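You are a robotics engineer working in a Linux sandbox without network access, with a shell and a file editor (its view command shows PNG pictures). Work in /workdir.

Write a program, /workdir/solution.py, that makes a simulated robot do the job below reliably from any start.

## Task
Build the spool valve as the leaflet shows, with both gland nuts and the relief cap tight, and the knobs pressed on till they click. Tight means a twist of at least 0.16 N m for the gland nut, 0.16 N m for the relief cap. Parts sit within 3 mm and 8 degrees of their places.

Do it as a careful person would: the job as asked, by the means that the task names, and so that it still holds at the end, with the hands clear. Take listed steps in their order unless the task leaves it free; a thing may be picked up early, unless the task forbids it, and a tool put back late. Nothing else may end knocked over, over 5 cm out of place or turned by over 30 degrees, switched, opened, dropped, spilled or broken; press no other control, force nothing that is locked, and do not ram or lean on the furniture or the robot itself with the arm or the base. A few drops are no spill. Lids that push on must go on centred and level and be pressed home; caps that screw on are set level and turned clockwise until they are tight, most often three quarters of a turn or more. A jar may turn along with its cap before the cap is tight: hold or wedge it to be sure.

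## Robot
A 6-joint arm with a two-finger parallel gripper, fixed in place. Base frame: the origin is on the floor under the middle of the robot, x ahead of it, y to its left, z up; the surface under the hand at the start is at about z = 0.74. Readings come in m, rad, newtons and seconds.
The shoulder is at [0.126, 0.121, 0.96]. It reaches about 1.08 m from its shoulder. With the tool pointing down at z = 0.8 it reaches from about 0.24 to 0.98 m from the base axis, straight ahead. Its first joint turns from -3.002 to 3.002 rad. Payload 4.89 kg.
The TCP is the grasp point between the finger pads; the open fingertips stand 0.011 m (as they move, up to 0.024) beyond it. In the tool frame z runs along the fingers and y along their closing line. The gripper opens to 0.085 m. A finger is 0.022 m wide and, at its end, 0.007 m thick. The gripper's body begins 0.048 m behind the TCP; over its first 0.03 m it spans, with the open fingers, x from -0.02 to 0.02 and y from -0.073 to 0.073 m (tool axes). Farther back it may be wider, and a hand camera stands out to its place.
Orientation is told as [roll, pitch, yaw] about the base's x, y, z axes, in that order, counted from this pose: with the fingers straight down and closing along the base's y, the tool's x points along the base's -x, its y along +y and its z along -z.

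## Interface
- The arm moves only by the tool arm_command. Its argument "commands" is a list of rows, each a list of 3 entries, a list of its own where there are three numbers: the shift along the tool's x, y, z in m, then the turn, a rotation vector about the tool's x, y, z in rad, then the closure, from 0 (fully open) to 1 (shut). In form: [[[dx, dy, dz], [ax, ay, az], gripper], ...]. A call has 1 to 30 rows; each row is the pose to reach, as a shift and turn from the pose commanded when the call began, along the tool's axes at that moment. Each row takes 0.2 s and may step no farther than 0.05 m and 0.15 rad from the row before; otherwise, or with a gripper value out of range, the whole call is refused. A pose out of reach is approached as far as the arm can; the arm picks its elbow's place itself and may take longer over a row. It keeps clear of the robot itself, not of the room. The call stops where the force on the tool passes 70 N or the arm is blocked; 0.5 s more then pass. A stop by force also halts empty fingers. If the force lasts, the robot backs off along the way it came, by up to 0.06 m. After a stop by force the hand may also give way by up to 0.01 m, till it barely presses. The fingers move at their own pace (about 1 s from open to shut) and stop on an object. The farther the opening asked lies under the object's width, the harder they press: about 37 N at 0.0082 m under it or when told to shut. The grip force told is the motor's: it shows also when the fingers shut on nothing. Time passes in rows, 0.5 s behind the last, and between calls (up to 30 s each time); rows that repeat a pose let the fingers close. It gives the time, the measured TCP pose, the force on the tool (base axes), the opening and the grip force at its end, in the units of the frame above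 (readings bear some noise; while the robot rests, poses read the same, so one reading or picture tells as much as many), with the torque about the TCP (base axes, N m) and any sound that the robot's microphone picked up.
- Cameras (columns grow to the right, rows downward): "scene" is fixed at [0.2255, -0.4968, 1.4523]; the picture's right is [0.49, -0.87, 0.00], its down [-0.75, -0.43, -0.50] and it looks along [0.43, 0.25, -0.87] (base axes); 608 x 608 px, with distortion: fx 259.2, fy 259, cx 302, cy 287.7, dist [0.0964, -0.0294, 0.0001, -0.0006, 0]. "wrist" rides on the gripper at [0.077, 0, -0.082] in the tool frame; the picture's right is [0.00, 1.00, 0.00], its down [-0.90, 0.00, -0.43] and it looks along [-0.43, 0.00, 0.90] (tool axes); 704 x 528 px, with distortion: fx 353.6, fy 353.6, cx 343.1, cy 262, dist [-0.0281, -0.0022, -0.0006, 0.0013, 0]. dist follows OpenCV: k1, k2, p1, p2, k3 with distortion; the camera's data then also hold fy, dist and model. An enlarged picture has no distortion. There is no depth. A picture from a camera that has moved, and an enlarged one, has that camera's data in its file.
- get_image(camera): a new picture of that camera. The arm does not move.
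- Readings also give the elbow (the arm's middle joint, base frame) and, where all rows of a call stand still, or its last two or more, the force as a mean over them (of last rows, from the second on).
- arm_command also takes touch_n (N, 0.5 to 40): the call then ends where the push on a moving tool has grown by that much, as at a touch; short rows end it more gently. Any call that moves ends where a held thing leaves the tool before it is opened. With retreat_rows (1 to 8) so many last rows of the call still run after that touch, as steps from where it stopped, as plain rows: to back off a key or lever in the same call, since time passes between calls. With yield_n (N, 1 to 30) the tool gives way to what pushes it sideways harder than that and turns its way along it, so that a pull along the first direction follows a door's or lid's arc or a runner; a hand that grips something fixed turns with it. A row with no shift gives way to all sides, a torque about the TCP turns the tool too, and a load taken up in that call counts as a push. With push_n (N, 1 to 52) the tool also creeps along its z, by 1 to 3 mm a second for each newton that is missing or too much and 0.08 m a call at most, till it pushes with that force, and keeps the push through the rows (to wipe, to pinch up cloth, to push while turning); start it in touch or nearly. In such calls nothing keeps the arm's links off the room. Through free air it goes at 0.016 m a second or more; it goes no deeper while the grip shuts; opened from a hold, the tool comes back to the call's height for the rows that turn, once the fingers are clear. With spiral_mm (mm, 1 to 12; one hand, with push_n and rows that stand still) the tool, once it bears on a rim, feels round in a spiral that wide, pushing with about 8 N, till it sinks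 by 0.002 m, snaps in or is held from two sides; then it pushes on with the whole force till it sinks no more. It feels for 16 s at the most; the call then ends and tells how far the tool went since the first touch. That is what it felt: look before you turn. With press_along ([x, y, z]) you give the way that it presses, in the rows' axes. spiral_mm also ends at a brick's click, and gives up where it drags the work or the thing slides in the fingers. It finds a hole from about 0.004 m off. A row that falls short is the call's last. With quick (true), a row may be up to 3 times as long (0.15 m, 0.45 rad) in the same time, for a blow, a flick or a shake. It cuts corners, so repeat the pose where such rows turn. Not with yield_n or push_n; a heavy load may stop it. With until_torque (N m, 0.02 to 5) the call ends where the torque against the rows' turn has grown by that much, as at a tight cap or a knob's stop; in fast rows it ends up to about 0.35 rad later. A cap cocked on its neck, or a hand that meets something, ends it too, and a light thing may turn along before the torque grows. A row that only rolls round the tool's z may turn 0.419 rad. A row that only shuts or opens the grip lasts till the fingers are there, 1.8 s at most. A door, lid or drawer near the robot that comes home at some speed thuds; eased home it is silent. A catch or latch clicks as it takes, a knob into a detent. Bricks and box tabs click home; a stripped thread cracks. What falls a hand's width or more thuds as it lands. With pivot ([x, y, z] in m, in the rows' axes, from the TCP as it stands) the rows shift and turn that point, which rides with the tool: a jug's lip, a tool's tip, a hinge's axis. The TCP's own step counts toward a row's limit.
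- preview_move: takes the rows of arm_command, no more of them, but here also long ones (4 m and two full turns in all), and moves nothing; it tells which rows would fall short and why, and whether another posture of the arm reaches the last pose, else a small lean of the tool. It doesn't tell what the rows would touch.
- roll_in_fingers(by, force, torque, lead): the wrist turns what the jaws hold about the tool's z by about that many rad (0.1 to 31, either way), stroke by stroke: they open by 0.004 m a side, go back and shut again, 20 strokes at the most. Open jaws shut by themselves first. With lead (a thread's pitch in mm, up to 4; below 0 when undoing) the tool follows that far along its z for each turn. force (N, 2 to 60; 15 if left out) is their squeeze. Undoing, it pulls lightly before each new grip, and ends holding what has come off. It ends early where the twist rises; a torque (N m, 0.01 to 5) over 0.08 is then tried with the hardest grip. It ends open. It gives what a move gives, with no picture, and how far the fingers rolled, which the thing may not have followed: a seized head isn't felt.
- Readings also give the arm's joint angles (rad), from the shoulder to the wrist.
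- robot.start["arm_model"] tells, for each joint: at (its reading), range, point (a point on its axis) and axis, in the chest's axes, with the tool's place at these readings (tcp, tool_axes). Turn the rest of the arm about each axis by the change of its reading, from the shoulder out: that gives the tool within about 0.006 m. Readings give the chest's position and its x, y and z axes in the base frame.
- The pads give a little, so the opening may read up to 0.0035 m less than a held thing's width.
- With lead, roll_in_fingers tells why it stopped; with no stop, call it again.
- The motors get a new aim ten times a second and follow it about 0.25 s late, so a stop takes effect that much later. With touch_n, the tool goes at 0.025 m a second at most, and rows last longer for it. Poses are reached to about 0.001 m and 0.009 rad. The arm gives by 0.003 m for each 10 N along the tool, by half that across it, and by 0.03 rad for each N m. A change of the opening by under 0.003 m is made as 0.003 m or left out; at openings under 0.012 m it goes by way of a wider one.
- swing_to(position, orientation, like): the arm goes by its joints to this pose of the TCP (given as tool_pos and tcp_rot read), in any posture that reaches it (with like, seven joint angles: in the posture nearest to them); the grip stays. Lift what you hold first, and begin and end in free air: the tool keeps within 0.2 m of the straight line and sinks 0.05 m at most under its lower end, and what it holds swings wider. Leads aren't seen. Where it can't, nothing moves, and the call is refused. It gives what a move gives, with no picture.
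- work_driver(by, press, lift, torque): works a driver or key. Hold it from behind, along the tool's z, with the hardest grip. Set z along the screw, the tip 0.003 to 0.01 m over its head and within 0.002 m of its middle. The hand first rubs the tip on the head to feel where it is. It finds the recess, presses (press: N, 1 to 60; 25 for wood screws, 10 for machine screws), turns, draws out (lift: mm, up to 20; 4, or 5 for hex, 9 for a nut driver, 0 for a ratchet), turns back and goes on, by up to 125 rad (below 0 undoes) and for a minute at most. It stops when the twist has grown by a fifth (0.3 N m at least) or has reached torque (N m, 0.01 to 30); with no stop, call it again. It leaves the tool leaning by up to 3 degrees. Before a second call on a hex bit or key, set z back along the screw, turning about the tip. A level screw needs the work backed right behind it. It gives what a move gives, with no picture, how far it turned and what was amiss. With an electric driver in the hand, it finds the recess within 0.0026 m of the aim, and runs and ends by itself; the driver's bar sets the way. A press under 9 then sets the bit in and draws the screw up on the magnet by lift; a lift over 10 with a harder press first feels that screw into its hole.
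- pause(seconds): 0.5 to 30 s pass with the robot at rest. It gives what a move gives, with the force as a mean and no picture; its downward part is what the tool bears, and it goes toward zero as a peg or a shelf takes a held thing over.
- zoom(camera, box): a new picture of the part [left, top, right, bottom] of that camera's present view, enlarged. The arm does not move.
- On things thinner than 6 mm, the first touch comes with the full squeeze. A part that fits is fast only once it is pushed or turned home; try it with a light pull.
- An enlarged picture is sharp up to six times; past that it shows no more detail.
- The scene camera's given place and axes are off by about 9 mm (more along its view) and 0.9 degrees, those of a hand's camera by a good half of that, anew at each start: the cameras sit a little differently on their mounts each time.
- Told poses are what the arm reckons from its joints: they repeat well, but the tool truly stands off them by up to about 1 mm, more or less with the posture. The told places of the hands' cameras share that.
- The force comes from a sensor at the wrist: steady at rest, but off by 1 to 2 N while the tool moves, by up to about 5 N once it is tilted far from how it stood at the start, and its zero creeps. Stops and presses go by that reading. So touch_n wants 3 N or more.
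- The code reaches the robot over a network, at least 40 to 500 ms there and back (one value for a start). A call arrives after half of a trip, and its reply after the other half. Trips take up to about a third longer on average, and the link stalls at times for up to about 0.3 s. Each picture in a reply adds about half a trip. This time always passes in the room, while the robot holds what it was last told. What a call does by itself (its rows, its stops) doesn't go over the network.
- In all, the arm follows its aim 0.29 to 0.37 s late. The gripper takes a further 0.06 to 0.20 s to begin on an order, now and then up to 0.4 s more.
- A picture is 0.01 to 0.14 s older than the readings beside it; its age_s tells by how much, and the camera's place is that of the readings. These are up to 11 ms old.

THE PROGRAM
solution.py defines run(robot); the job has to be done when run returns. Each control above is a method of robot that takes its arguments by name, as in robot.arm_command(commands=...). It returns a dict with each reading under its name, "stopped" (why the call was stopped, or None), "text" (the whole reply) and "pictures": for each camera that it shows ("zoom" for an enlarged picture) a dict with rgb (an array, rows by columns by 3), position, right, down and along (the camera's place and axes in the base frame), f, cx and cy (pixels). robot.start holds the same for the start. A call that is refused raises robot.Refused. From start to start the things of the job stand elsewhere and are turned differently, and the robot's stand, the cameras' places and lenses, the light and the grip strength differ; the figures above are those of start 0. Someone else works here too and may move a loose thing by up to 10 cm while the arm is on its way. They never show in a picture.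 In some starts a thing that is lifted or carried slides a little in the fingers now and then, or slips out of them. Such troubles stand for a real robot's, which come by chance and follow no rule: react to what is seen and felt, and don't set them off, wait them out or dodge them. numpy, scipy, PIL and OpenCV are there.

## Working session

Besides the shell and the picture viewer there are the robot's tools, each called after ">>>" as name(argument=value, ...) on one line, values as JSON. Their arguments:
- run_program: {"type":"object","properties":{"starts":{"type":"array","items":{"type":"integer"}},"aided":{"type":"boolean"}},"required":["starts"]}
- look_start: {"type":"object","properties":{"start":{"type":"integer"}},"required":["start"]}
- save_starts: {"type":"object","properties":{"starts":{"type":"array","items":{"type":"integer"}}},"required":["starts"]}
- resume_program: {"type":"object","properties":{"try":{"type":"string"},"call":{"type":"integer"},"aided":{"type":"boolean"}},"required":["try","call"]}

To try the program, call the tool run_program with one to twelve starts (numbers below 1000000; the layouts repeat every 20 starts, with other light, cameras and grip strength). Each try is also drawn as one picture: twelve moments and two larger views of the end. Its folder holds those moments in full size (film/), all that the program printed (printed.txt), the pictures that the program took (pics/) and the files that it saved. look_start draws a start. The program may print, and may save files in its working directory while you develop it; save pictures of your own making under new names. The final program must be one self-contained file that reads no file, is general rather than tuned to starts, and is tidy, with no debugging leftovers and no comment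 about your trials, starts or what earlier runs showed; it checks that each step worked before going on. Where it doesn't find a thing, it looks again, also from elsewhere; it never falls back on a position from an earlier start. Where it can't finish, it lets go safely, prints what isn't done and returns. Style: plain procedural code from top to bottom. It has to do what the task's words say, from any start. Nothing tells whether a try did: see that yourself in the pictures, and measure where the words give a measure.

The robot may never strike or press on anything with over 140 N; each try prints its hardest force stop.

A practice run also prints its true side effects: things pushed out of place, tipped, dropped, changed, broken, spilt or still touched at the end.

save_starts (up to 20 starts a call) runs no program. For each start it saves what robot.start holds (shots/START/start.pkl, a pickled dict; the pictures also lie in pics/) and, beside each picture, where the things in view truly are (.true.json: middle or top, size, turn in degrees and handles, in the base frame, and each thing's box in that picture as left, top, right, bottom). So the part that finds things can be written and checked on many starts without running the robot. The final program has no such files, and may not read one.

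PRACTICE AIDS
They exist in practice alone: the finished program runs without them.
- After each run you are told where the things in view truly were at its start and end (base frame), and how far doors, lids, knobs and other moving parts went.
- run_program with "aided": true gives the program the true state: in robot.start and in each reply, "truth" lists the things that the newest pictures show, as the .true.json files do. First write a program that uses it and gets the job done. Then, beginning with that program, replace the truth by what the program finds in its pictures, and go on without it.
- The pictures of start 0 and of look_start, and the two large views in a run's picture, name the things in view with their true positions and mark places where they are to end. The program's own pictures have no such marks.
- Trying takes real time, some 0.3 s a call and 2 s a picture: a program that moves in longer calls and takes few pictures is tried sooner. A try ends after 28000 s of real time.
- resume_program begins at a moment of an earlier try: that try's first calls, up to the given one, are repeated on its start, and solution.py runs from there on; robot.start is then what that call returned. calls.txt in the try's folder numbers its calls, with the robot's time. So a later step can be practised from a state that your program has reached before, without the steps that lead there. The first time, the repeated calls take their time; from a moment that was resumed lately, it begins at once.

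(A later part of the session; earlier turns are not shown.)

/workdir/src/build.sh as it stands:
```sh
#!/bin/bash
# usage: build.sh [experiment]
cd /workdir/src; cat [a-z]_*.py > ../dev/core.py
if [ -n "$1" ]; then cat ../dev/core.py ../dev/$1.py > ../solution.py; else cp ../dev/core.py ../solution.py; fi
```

```bash
cd /workdir; cut -c1-230 runs/018_start11/printed.txt | head -150
```

```text
[12 0]  travel refused (693.3 -480.8 933.6)
[20 0]  calibrated [ 0.6471 -0.4339  0.7404  0.7958] [-0.001  -0.002   0.0013  0.0054  0.0065 -0.0067] bias (0.1 -0.7 0.1) 9
[20 0]  SURVEY 0
[30 0]    travel refused (999.9 -136.1 1071.2)
[30 0]    travel refused (1010.9 -117.5 1071.2)
[30 0]    travel refused (981.4 -147.2 1071.2)
[30 0]    travel refused (950.2 -86.6 1086.7)
[30 0]    travel refused (943.6 -97.9 1086.7)
[30 0]    travel refused (961.5 -79.9 1086.7)
[30 0]    travel refused (1046.2 -182.2 1059.3)
[30 0]    travel refused (1073.6 -135.7 1059.3)
[30 0]    travel refused (999.9 -209.8 1059.3)
[32 0]    travel refused (839.0 -300.4 1071.2)
[32 0]    travel refused (850.0 -281.8 1071.2)
[32 0]    travel refused (820.4 -311.5 1071.2)
[38 0]    travel refused (356.2 -793.3 1071.2)
[38 0]    travel refused (367.2 -774.7 1071.2)
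[38 0]    travel refused (337.6 -804.4 1071.2)
[40 0]    travel refused (483.8 -920.3 1071.2)
[40 0]    travel refused (494.8 -901.7 1071.2)
[40 0]    travel refused (465.2 -931.4 1071.2)
[40 0]    travel refused (434.1 -870.8 1086.7)
[40 0]    travel refused (427.4 -882.1 1086.7)
[40 0]    travel refused (445.3 -864.1 1086.7)
[40 0]    travel refused (530.1 -966.4 1059.3)
[40 0]    travel refused (557.5 -919.9 1059.3)
[40 0]    travel refused (483.8 -994.0 1059.3)
[42 0]    travel refused (644.7 -756.0 1071.2)
[42 0]    travel refused (655.7 -737.4 1071.2)
[42 0]    travel refused (626.2 -767.1 1071.2)
[42 0]    travel refused (595.0 -706.5 1086.7)
[42 0]    travel refused (588.4 -717.8 1086.7)
[42 0]    travel refused (606.2 -699.8 1086.7)
[42 0]    travel refused (691.0 -802.0 1059.3)
[42 0]    travel refused (718.4 -755.6 1059.3)
[42 0]    travel refused (644.7 -829.7 1059.3)
[44 0]    travel refused (805.7 -591.7 1071.2)
[44 0]    travel refused (816.7 -573.0 1071.2)
[44 0]    travel refused (787.1 -602.7 1071.2)
[44 0]    travel refused (756.0 -542.2 1086.7)
[44 0]    travel refused (749.3 -553.5 1086.7)
[44 0]    travel refused (767.2 -535.5 1086.7)
[44 0]    travel refused (852.0 -637.7 1059.3)
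[44 0]    travel refused (879.4 -591.3 1059.3)
[44 0]    travel refused (805.7 -665.4 1059.3)
[46 0]    travel refused (966.6 -427.3 1071.2)
[46 0]    travel refused (977.6 -408.7 1071.2)
[46 0]    travel refused (948.0 -438.4 1071.2)
[46 0]    travel refused (916.9 -377.9 1086.7)
[46 0]    travel refused (910.3 -389.2 1086.7)
[46 0]    travel refused (928.1 -371.2 1086.7)
[46 0]    travel refused (1012.9 -473.4 1059.3)
[46 0]    travel refused (1040.3 -427.0 1059.3)
[46 0]    travel refused (966.6 -501.1 1059.3)
[48 0]    travel refused (1127.6 -263.0 1071.2)
[48 0]    travel refused (1138.5 -244.4 1071.2)
[48 0]    travel refused (1109.0 -274.1 1071.2)
[48 0]    travel refused (1077.8 -213.6 1086.7)
[48 0]    travel refused (1071.2 -224.8 1086.7)
[48 0]    travel refused (1089.1 -206.9 1086.7)
[48 0]    travel refused (1173.9 -309.1 1059.3)
[48 0]    travel refused (1201.3 -262.6 1059.3)
[48 0]    travel refused (1127.5 -336.7 1059.3)
[48 0]    travel refused (1018.7 -154.8 1105.1)
[48 0]    travel refused (991.1 -201.6 1105.1)
[48 0]    travel refused (1065.4 -126.9 1105.1)
[50 0]    parts (cpu 73): nut (583.4 -611.2 747.9) 0.69; plunger (500.9 -383.5 748.4) 0.68; spring (707.9 -285.8 751.4) 0.68; nut (246.3 -673.3 747.9) 0.64; cap (538.8 -427.3 752.4) 0.64; spring (746.9 -213.9 751.4) 0.63; knob (53
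[50 0]  MOUNT sleeve 0
[50 0]    pick sleeve (664.4 -516.1 768.2) ax [0. 0. 1.] s=0.56
[50 0]      grasp {'yaw': 5.5, 'lean': 0.0, 'offset': 0.0, 'station': 0.0, 'cost': 0.0, 'opening': 0.042} cpu 0.4
[54 0]      close fit sleeve (663.7 -516.0 768.2) ax [0. 0. 1.] s=0.71 moved (-0.7 0.2 0.0) true[valve sleeve err (-0.3 1.0 0.2) tilt 0 yaw -149.0]
[56 125]      lower (23.6) True F [ 0.4 -0.2  0.7] T [0.04 0.06 0.  ] gap 42.3 z 61.6
[58 0]      see_hold sleeve (-0.4 0.6 34.6) ax [ 0.  0. -1.] s=0.56 lean -0.002 was (0.0 0.0 34.1) -0.000 gap 28.1 true[valve sleeve err (0.3 1.5 -0.4) tilt 0 yaw -149.0]
[59 128]    picked F [ 0.8  0.1 -2.1] T [-0.01  0.14 -0.03] gap 28.1
[61 0]    see_hold sleeve (-0.4 0.5 34.6) ax [ 0.  0. -1.] s=0.59 lean -0.000 was (0.0 0.0 34.1) -0.000 gap 28.1 true[valve sleeve err (-0.9 1.5 0.1) tilt 0 yaw -59.0]
[63 136]    lower (42.3) False F [ 0.4 -0.7 -0.7] T [-0.03  0.08  0.  ] gap 28.1 z 102.0
[63 136]    enter -> True F [ 0.4 -0.7 -0.7] T [-0.03  0.08  0.  ] gap 28.1 foot 40.1
[67 0]    seen_height sleeve 0 21.7 (want 21.7) s=0.73
[67 0]  MOUNT sleeve 1
[67 0]    pick sleeve (766.4 -553.0 768.2) ax [0. 0. 1.] s=0.57
[67 0]      grasp {'yaw': 5.5, 'lean': 0.0, 'offset': 0.0, 'station': 0.0, 'cost': 0.0, 'opening': 0.042} cpu 0.3
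[70 0]      close fit sleeve (765.8 -552.7 768.2) ax [0. 0. 1.] s=0.64 moved (-0.6 0.3 0.0) true[valve sleeve err (-0.2 1.3 0.2) tilt 0 yaw -18.0]
[72 150]      lower (23.6) True F [ 0.7 -0.6  0. ] T [0.08 0.1  0.  ] gap 41.6 z 61.7
[74 0]      see_hold sleeve (0.3 0.6 34.8) ax [-0.01  0.   -1.  ] s=0.56 lean 0.007 was (0.0 0.0 34.1) -0.000 gap 28.1 true[valve sleeve err (0.5 1.6 -0.4) tilt 0 yaw -18.0]
[75 153]    picked F [ 0.8 -0.2 -1.7] T [ 0.03  0.11 -0.02] gap 28.1
[77 0]    see_hold sleeve (0.4 0.5 34.6) ax [-0.01  0.   -1.  ] s=0.60 lean 0.005 was (0.0 0.0 34.1) -0.000 gap 28.1 true[valve sleeve err (1.0 1.2 0.1) tilt 0 yaw -108.0]
[79 160]    lower (41.8) False F [ 0.3 -0.3 -1.3] T [ 0.09  0.08 -0.01] gap 28.1 z 138.2
[80 168]    push (6,) {'spiral_mm': 3} F [1.7 0.8 0. ] T [-0.01  0.14  0.  ] gap 28.1 z 100.4 stopped in row 3: it sank and bears again, or is held from two sides; the commanded pose is now the measured one
[80 168]    enter -> True F [1.7 0.8 0. ] T [-0.01  0.14  0.  ] gap 28.1 foot 38.5
[84 0]    seen_height sleeve 1 21.1 (want 21.7) s=0.70
[84 0]  MOUNT spring 0
[84 0]    pick spring (707.9 -285.8 751.4) ax [0. 0. 1.] s=0.68
[84 0]      grasp {'yaw': 5.762, 'lean': 0.0, 'offset': 0.0, 'station': 0.0, 'cost': 0.0, 'opening': 0.032} cpu 0.4
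[87 0]      close fit spring (708.2 -285.4 751.4) ax [0. 0. 1.] s=0.73 moved (0.3 0.4 0.0) true[spool spring err (-0.8 1.6 0.4) tilt 0 yaw -128.0]
[89 182]      lower (16.6) True F [-0.1 -0.1  0.2] T [ 0.03 -0.01 -0.01] gap 32.4 z 35.7
[91 0]      see_hold spring (-1.6 0.6 26.2) ax [ 0.02  0.   -1.  ] s=0.68 lean -0.021 was (0.0 0.0 24.4) -0.000 gap 18.0 true[spool spring err (0.8 0.8 -1.0) tilt 0 yaw -128.0]
[92 185]    picked F [ 1.  0. -1.] T [ 0.01  0.13 -0.01] gap 18.0
[94 0]    see_hold spring (-1.6 0.6 26.5) ax [-0.  0. -1.] s=0.71 lean 0.005 was (0.0 0.0 24.4) -0.000 gap 18.0 true[spool spring err (-0.5 1.3 -1.6) tilt 0 yaw -53.0]
[96 192]    lower (14.9) True F [ 1.3 -0.2 -0.6] T [-0.02  0.16  0.  ] gap 18.0 z 102.8
[96 192]    enter -> True F [ 1.3 -0.2 -0.6] T [-0.02  0.16  0.  ] gap 18.0 foot 67.4
[98 194]  MOUNT spring 1
[98 194]    pick spring (746.9 -213.9 751.4) ax [0. 0. 1.] s=0.63
[98 194]      grasp {'yaw': 5.762, 'lean': 0.0, 'offset': 0.0, 'station': 0.0, 'cost': 0.0, 'opening': 0.032} cpu 0.5
[101 0]      close fit spring (746.7 -213.0 751.4) ax [0. 0. 1.] s=0.73 moved (-0.2 0.9 0.0) true[spool spring err (-0.3 2.0 0.4) tilt 0 yaw -55.0]
[103 203]      lower (16.6) True F [-0.2  0.  -0.4] T [ 0.   -0.03 -0.01] gap 32.0 z 35.2
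[105 0]      see_hold spring (-1.5 0.6 26.1) ax [ 0.02  0.   -1.  ] s=0.68 lean -0.021 was (0.0 0.0 24.4) -0.000 gap 18.4 true[spool spring err (1.1 1.1 -1.3) tilt 0 yaw -54.0]
[106 206]    picked F [ 0.2  0.3 -0.3] T [-0.03  0.02  0.  ] gap 18.4
[108 0]    see_hold spring (-1.1 0.6 25.8) ax [ 0.01  0.   -1.  ] s=0.72 lean -0.005 was (0.0 0.0 24.4) -0.000 gap 18.4 true[spool spring err (0.6 -0.2 -0.5) tilt 0 yaw -159.0]
[110 213]    lower (14.4) True F [ 0.  -0.1 -0.5] T [ 0.02 -0.03  0.  ] gap 18.4 z 102.4
[110 213]    enter -> True F [ 0.  -0.1 -0.5] T [ 0.02 -0.03  0.  ] gap 18.4 foot 67.0
[112 216]  MOUNT spool 0
[112 216]    pick spool (556.1 -339.0 779.9) ax [0. 0. 1.] s=0.61
[112 216]      grasp {'yaw': 5.5, 'lean': 0.0, 'offset': 0.0, 'station': 0.0, 'cost': 0.0, 'opening': 0.026} cpu 0.4
[115 0]      close fit spool (557.2 -337.9 779.9) ax [0. 0. 1.] s=0.63 moved (1.0 1.1 0.0) true[stemmed spool err (0.2 1.1 0.9) tilt 0 yaw 24.0]
[117 225]      lower (30.5) True F [ 0.1 -0.4  0. ] T [ 0.06  0.02 -0.01] gap 25.2 z 78.2
[119 0]      see_hold spool (-3.7 0.6 43.3) ax [-0.01  0.   -1.  ] s=0.55 lean 0.006 was (0.0 0.0 39.0) -0.000 gap 12.0 true[stemmed spool err (3.1 -0.7 -4.6) tilt 0 yaw 24.0]
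[120 228]    picked F [ 1.3 -0.5 -2.2] T [ 0.08  0.19 -0.01] gap 12.0
[122 0]    see_hold spool (-3.7 0.7 44.3) ax [-0.04  0.   -1.  ] s=0.57 lean 0.036 was (0.0 0.0 39.0) -0.000 gap 12.0 true[stemmed spool err (2.1 3.7 -5.4) tilt 0 yaw 114.0]
[124 236]    lower (41.1) False F [0.2 0.1 0.4] T [ 0.   -0.01  0.  ] gap 12.0 z 122.1
[124 236]    enter -> True F [0.2 0.1 0.4] T [ 0.   -0.01  0.  ] gap 12.0 foot 43.6
[128 0]    seen_height spool 0 42.6 (want 44.0) s=0.61
[128 0]  MOUNT spool 1
[128 0]    pick spool (628.5 -237.7 779.9) ax [0. 0. 1.] s=0.46
[128 0]      grasp {'yaw': 5.762, 'lean': 0.0, 'offset': 0.0, 'station': 0.0, 'cost': 0.0, 'opening': 0.026} cpu 0.4
[131 0]      close fit spool (628.4 -236.9 779.9) ax [0. 0. 1.] s=0.58 moved (-0.1 0.8 0.0) true[stemmed spool err (-0.6 1.1 0.9) tilt 0 yaw 175.0]
[133 250]      lower (30.5) True F [ 0.  -0.1  0.1] T [ 0.03 -0.02  0.  ] gap 26.0 z 78.6
[135 0]      see_hold spool (-4.8 0.6 44.0) ax [ 0.  0. -1.] s=0.55 lean -0.004 was (0.0 0.0 39.0) -0.000 gap 12.0 true[stemmed spool err (3.4 -0.4 -4.9) tilt 0 yaw 175.0]
[136 253]    picked F [ 0.2  0.5 -1.5] T [-0.07  0.03 -0.02] gap 12.0
[138 0]    see_hold spool (-2.0 0.4 41.9) ax [-0.01  0.   -1.  ] s=0.63 lean 0.011 was (0.0 0.0 39.0) -0.000 gap 12.0 true[stemmed spool err (-0.4 0.1 -2.3) tilt 1 yaw 70.0]
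[140 260]    lower (40.1) False F [0.9 0.3 0.2] T [-0.05  0.09  0.  ] gap 12.0 z 156.1
[141 269]    push (6,) {'spiral_mm': 3} F [0.7 0.2 0.5] T [0.04 0.1  0.  ] gap 12.0 z 122.0 stopped in row 3: it sank and bears again, or is held from two sides; the commanded pose is now the measured one
[141 269]    enter -> True F [0.7 0.2 0.5] T [0.04 0.1  0.  ] gap 12.0 foot 45.6
[145 0]    seen_height spool 1 43.8 (want 44.0) s=0.61
[145 0]  MOUNT nut 0
[145 0]    pick nut (583.4 -611.2 747.9) ax [0. 0. 1.] s=0.69
[145 0]      grasp {'yaw': 11.522, 'lean': 0.0, 'offset': 0.0, 'station': 0.0, 'cost': 0.0, 'opening': 0.057} cpu 0.4
[148 0]      close fit nut (582.6 -609.7 747.9) ax [0. 0. 1.] s=0.57 moved (-0.8 1.5 0.0) true[gland nut err (0.6 2.3 0.9) tilt 0 yaw -102.0]
[150 283]      lower (19.6) True F [0.1 0.1 0. ] T [0.   0.   0.01] gap 56.8 z 25.5
[152 0]      see_hold nut (-1.9 0.7 20.9) ax [-0.01  0.   -1.  ] s=0.64 lean 0.015 was (0.0 0.0 17.9) -0.000 gap 42.0 true[gland nut err (1.2 -0.3 -2.8) tilt 0 yaw -101.0]
[153 286]    picked F [ 0.   0.5 -1.9] T [-0.07 -0.01 -0.02] gap 42.0
[156 0]    see_hold nut (-1.6 0.6 20.5) ax [-0.02  0.   -1.  ] s=0.67 lean 0.023 was (0.0 0.0 17.9) -0.000 gap 42.0 true[gland nut err (0.4 2.3 -1.8) tilt 0 yaw 4.0]
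[158 297]    lower (55.7) False F [0.  0.4 0.4] T [-0.06 -0.07  0.  ] gap 42.0 z 100.5
[158 297]    enter -> True F [0.  0.4 0.4] T [-0.06 -0.07  0.  ] gap 42.0 foot 75.1
[214 402]    screw -> True F [ 4.8 -1.3 -0.5] T [-0.01  0.12  0.28] gap 41.6
[218 0]    seen_height nut 0 68.3 (want 70.5) s=0.58
[218 0]  MOUNT nut 1
[218 0]    pick nut (246.3 -673.3 747.9) ax [0. 0. 1.] s=0.64
[218 0]      grasp {'yaw': 10.998, 'lean': 0.0, 'offset': 0.0, 'station': 0.0, 'cost': 0.0, 'opening': 0.057} cpu 0.4
[222 0]      close fit nut (246.7 -671.3 747.9) ax [0. 0. 1.] s=0.59 moved (0.4 2.1 0.0) true[gland nut err (0.7 1.7 0.9) tilt 0 yaw 132.0]
[224 418]      lower (19.6) True F [ 1.  -0.2  0.3] T [0.04 0.11 0.  ] gap 57.2 z 25.4
```

View /workdir/runs/018_start11/film.png

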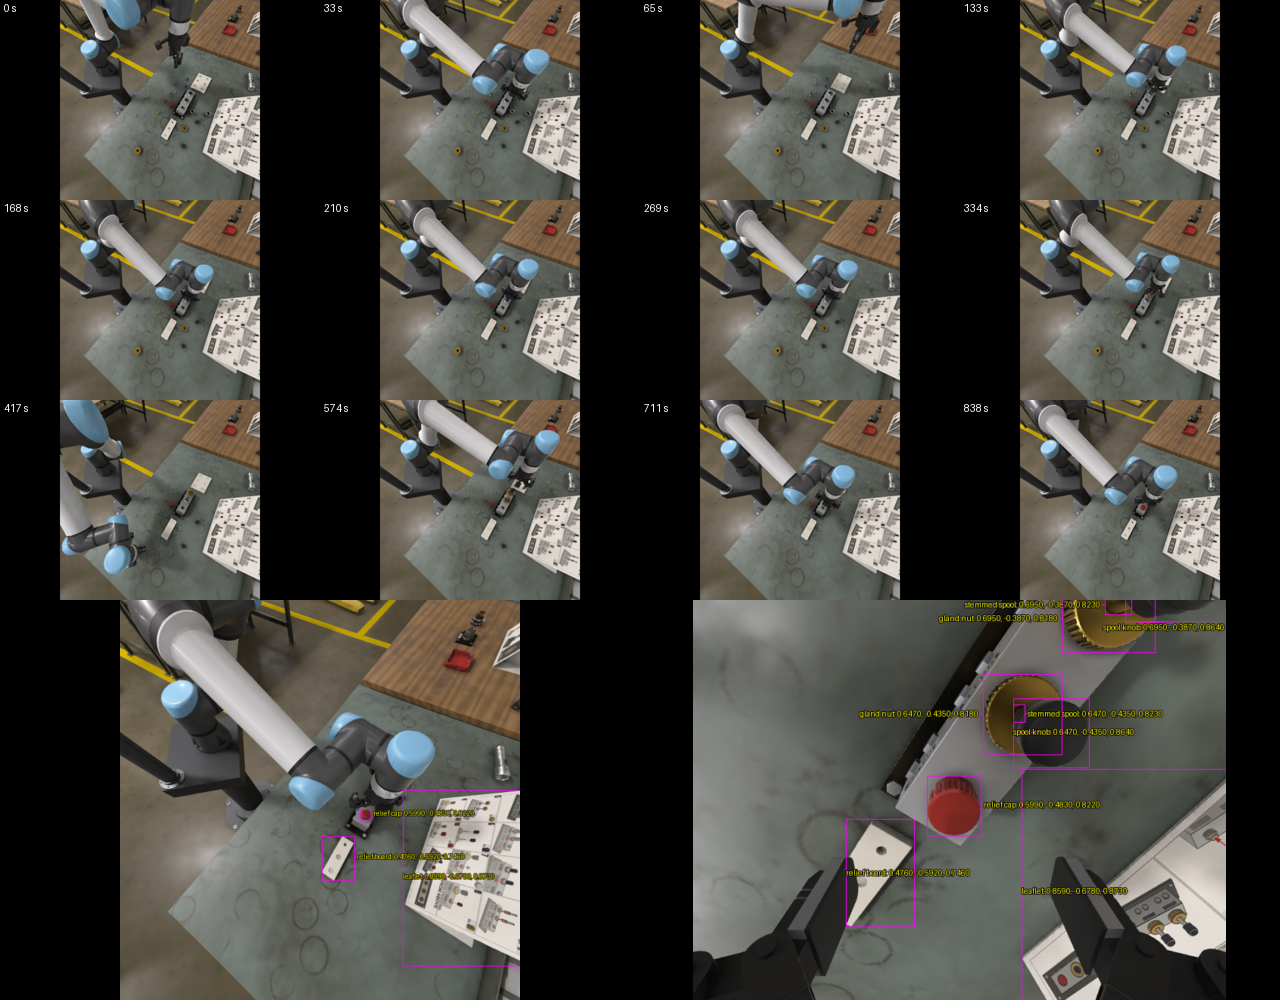

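```bash
cd /workdir; sed -i '/^_wrap("travel"/d' dev/dbg.py; cat >> dev/dbg.py <<'EOF'
    print("\n" * 40)
EOF
src/build.sh dbg; cut -c1-200 runs/018_start11/printed.txt | sed -n 150,215p
```

```text
[224 418]      lower (19.6) True F [ 1.  -0.2  0.3] T [0.04 0.11 0.  ] gap 57.2 z 25.4
[226 0]      see_hold nut (-1.9 0.6 20.9) ax [ 0.02  0.   -1.  ] s=0.63 lean -0.015 was (0.0 0.0 17.9) -0.000 gap 42.0 true[gland nut err (0.2 -0.3 -2.8) tilt 0 yaw 132.0]
[227 421]    picked F [ 0.6  0.6 -2.4] T [-0.08  0.07 -0.01] gap 42.0
[229 0]    see_hold nut (-1.8 0.6 20.5) ax [-0.03  0.   -1.  ] s=0.63 lean 0.026 was (0.0 0.0 17.9) -0.000 gap 42.0 true[gland nut err (-0.2 -0.2 -1.9) tilt 0 yaw 87.0]
[231 430]    lower (55.8) False F [ 0.8 -1.3 -4.1] T [0.02 0.03 0.  ] gap 41.6 z 100.3
[231 430]    enter -> True F [ 0.8 -1.3 -4.1] T [0.02 0.03 0.  ] gap 41.6 foot 75.3
[287 531]    screw -> True F [ 0.4 -0.1 -0.8] T [0.01 0.06 0.28] gap 41.6
[291 0]    seen_height nut 1 68.5 (want 70.5) s=0.55
[291 0]  MOUNT knob 0
[291 0]    pick knob (686.9 -588.8 753.4) ax [0. 0. 1.] s=0.61
[291 0]      grasp {'yaw': 5.5, 'lean': 0.0, 'offset': 0.0, 'station': 0.0, 'cost': 0.0, 'opening': 0.04} cpu 0.3
[294 0]      close fit knob (685.6 -588.7 753.4) ax [0. 0. 1.] s=0.52 moved (-1.3 0.1 0.0) true[spool knob err (-0.4 1.3 0.4) tilt 0 yaw 35.0]
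[296 543]      lower (24.0) True F [ 0.1  0.4 -0.2] T [-0.05 -0.01 -0.01] gap 40.0 z 32.0
[298 0]      see_hold knob (-1.4 0.6 21.6) ax [ 0.03  0.   -1.  ] s=0.48 lean -0.030 was (0.0 0.0 19.0) -0.000 gap 25.6 true[spool knob err (1.4 0.7 -2.0) tilt 0 yaw 35.0]
[299 547]    picked F [ 0.4  0.  -0.6] T [ 0.01  0.02 -0.03] gap 25.6
[301 0]    see_hold knob (-1.7 0.6 21.9) ax [ 0.03  0.   -1.  ] s=0.51 lean -0.029 was (0.0 0.0 19.0) -0.000 gap 25.6 true[spool knob err (-0.1 2.6 -2.6) tilt 0 yaw 125.0]
[303 553]    lower (19.2) False F [ 0.7  0.9 -0.4] T [-0.15  0.07 -0.03] gap 25.6 z 153.7
[304 562]    push (6,) {'spiral_mm': 3} F [-0.5 -0.2 -0.7] T [-0.06  0.03 -0.01] gap 25.6 z 144.4 stopped in row 3: it sank and bears again, or is held from two sides; the commanded pose is now the me
[304 562]    enter -> True F [-0.5 -0.2 -0.7] T [-0.06  0.03 -0.01] gap 25.6 foot 112.3
[309 569]      lower (15.0) False F [0.4 0.7 0.8] T [-0.1   0.03 -0.02] gap 0.0 z 161.1
[310 570]      !! HEARD snap
[310 570]      push (20,) {} F [ 1.1  1.7 17. ] T [-0.05  0.01 -0.02] gap 0.0 z 159.8 
[311 571]    press -> True
[313 0]    seen_height knob 0 108.4 (want 111.0) s=0.61
[313 0]  MOUNT knob 1
[313 0]    pick knob (535.1 -709.3 753.4) ax [0. 0. 1.] s=0.63
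[313 0]      grasp {'yaw': 11.522, 'lean': 0.0, 'offset': 0.0, 'station': 0.0, 'cost': 0.0, 'opening': 0.04} cpu 0.3
[317 0]      close fit knob (535.8 -708.6 753.4) ax [0. 0. 1.] s=0.57 moved (0.8 0.7 0.0) true[spool knob err (-0.2 1.4 0.4) tilt 0 yaw 28.0]
[319 584]      lower (24.0) True F [ 0.9  0.1 -0.3] T [ 0.    0.1  -0.01] gap 40.0 z 31.8
[321 0]      see_hold knob (-1.8 0.6 21.6) ax [ 0.03  0.   -1.  ] s=0.48 lean -0.028 was (0.0 0.0 19.0) -0.000 gap 26.0 true[spool knob err (1.3 0.2 -2.2) tilt 0 yaw 27.0]
[322 588]    picked F [ 0.8  1.  -1.5] T [-0.15  0.09 -0.02] gap 26.0
[324 0]    see_hold knob (-4.2 0.6 23.8) ax [-0.13  0.   -0.99] s=0.50 lean 0.135 was (0.0 0.0 19.0) -0.000 gap 25.6 true[spool knob err (-1.8 -2.1 -5.1) tilt 0 yaw -55.0]
[324 0]    enter -> False F [ 0.4 -0.5 -0.9] T [0.08 0.04 0.  ] gap 25.6 foot 141.3
[324 0]    put_down
[327 0]      see_hold knob (-1.6 0.6 21.9) ax [ 0.03  0.   -1.  ] s=0.47 lean -0.032 was (-2.4 0.0 21.2) 0.163 gap 25.2 true[spool knob err (1.3 1.2 -1.6) tilt 9 yaw 52.0]
[329 600]      lower (16.0) False F [0.4 1.  0.2] T [-0.11  0.03 -0.02] gap 25.2 z 32.8
[332 604]    put knob (584.2 -261.2 753.4) ax [0. 0. 1.] s=0.70
[332 604]    pick knob (584.2 -261.2 753.4) ax [0. 0. 1.] s=0.70
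[332 604]      grasp {'yaw': 5.5, 'lean': 0.0, 'offset': 0.0, 'station': 0.0, 'cost': 0.0, 'opening': 0.04} cpu 0.4
[335 0]      close fit knob (585.1 -261.3 753.4) ax [0. 0. 1.] s=0.56 moved (1.0 -0.1 0.0) true[spool knob err (0.1 1.7 0.4) tilt 0 yaw 52.0]
[337 611]      lower (24.0) True F [0.7 1.2 0.1] T [-0.17  0.07  0.  ] gap 41.3 z 31.4
[339 0]      see_hold knob (-2.1 0.6 20.8) ax [ 0.03  0.   -1.  ] s=0.45 lean -0.031 was (0.0 0.0 19.0) -0.000 gap 25.6 true[spool knob err (1.0 0.2 -2.0) tilt 0 yaw 53.0]
[340 614]    picked F [ 0.1  0.5 -1.2] T [-0.07  0.   -0.03] gap 25.6
[342 0]    see_hold knob (-2.1 0.6 20.8) ax [ 0.03  0.   -1.  ] s=0.49 lean -0.027 was (0.0 0.0 19.0) -0.000 gap 25.6 true[spool knob err (0.1 -0.8 -2.5) tilt 0 yaw -37.0]
[344 622]    lower (19.1) False F [0.3 0.6 0.1] T [-0.05  0.03  0.  ] gap 25.6 z 143.5
[344 622]    enter -> True F [0.3 0.6 0.1] T [-0.05  0.03  0.  ] gap 25.6 foot 111.5
[349 629]      lower (15.0) False F [0.7 0.  0.4] T [-0.02  0.07 -0.01] gap 0.0 z 161.0
[350 630]      push (20,) {} F [-0.6  1.5 20.3] T [ 0.    0.13 -0.02] gap 0.0 z 160.7 
[351 631]      !! HEARD snap
[351 631]      push (30,) {} F [-1.8  1.9 28.8] T [ 0.11  0.15 -0.01] gap 0.0 z 159.7 
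[352 633]    press -> True
[354 0]    seen_height knob 1 109.6 (want 111.0) s=0.58
[354 0]  MOUNT ball 2
[354 0]    pick ball (606.6 -319.9 748.4) ax [0. 0. 1.] s=0.51
[354 0]      grasp {'yaw': 5.5, 'lean': 0.0, 'offset': 0.0, 'station': 0.0, 'cost': 0.0, 'opening': 0.03} cpu 0.4
[357 0]      close fit ball (607.1 -318.2 748.4) ax [0. 0. 1.] s=0.49 moved (0.5 1.7 0.0) true[steel ball err (0.1 1.8 0.4) tilt 0 yaw 54.0]
[359 644]      lower (19.0) True F [-0.3  0.  -0.3] T [ 0.   -0.06  0.  ] gap 29.6 z 26.6
[361 0]      see_hold ball (-1.1 0.5 20.0) ax [ 0.  0. -1.] s=0.42 lean -0.000 was (0.0 0.0 19.0) 0.000 gap 15.9 true[steel ball err (1.0 0.5 -1.3) tilt 0 yaw 54.0]
[362 647]    picked F [ 0.8  0.2 -1.4] T [-0.02  0.09 -0.01] gap 15.9
[365 0]    see_hold ball (-0.5 0.6 19.2) ax [ 0.  0. -1.] s=0.44 lean -0.000 was (0.0 0.0 19.0) 0.000 gap 15.9 true[steel ball err (0.2 -0.1 -0.1) tilt 0 yaw -36.0]
[367 655]    lower (6.1) True F [ 0.1 -0.3 -0.3] T [ 0.04  0.01 -0.01] gap 15.9 z 102.4
[367 655]    enter -> True F [ 0.1 -0.3 -0.3] T [ 0.04  0.01 -0.01] gap 15.9 foot 75.5
[369 658]  MOUNT relief spring 2
[369 658]    pick relief spring (425.3 -460.8 750.4) ax [0. 0. 1.] s=0.53
[369 658]      grasp {'yaw': 11.522, 'lean': 0.0, 'offset': 0.0, 'station': 0.0, 'cost': 0.0, 'opening': 0.03} cpu 0.4
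[372 0]      close fit relief spring (425.1 -458.1 750.4) ax [0. 0. 1.] s=0.80 moved (-0.1 2.7 0.0) true[relief spring err (0.1 1.9 0.4) tilt 0 yaw -166.0]
```

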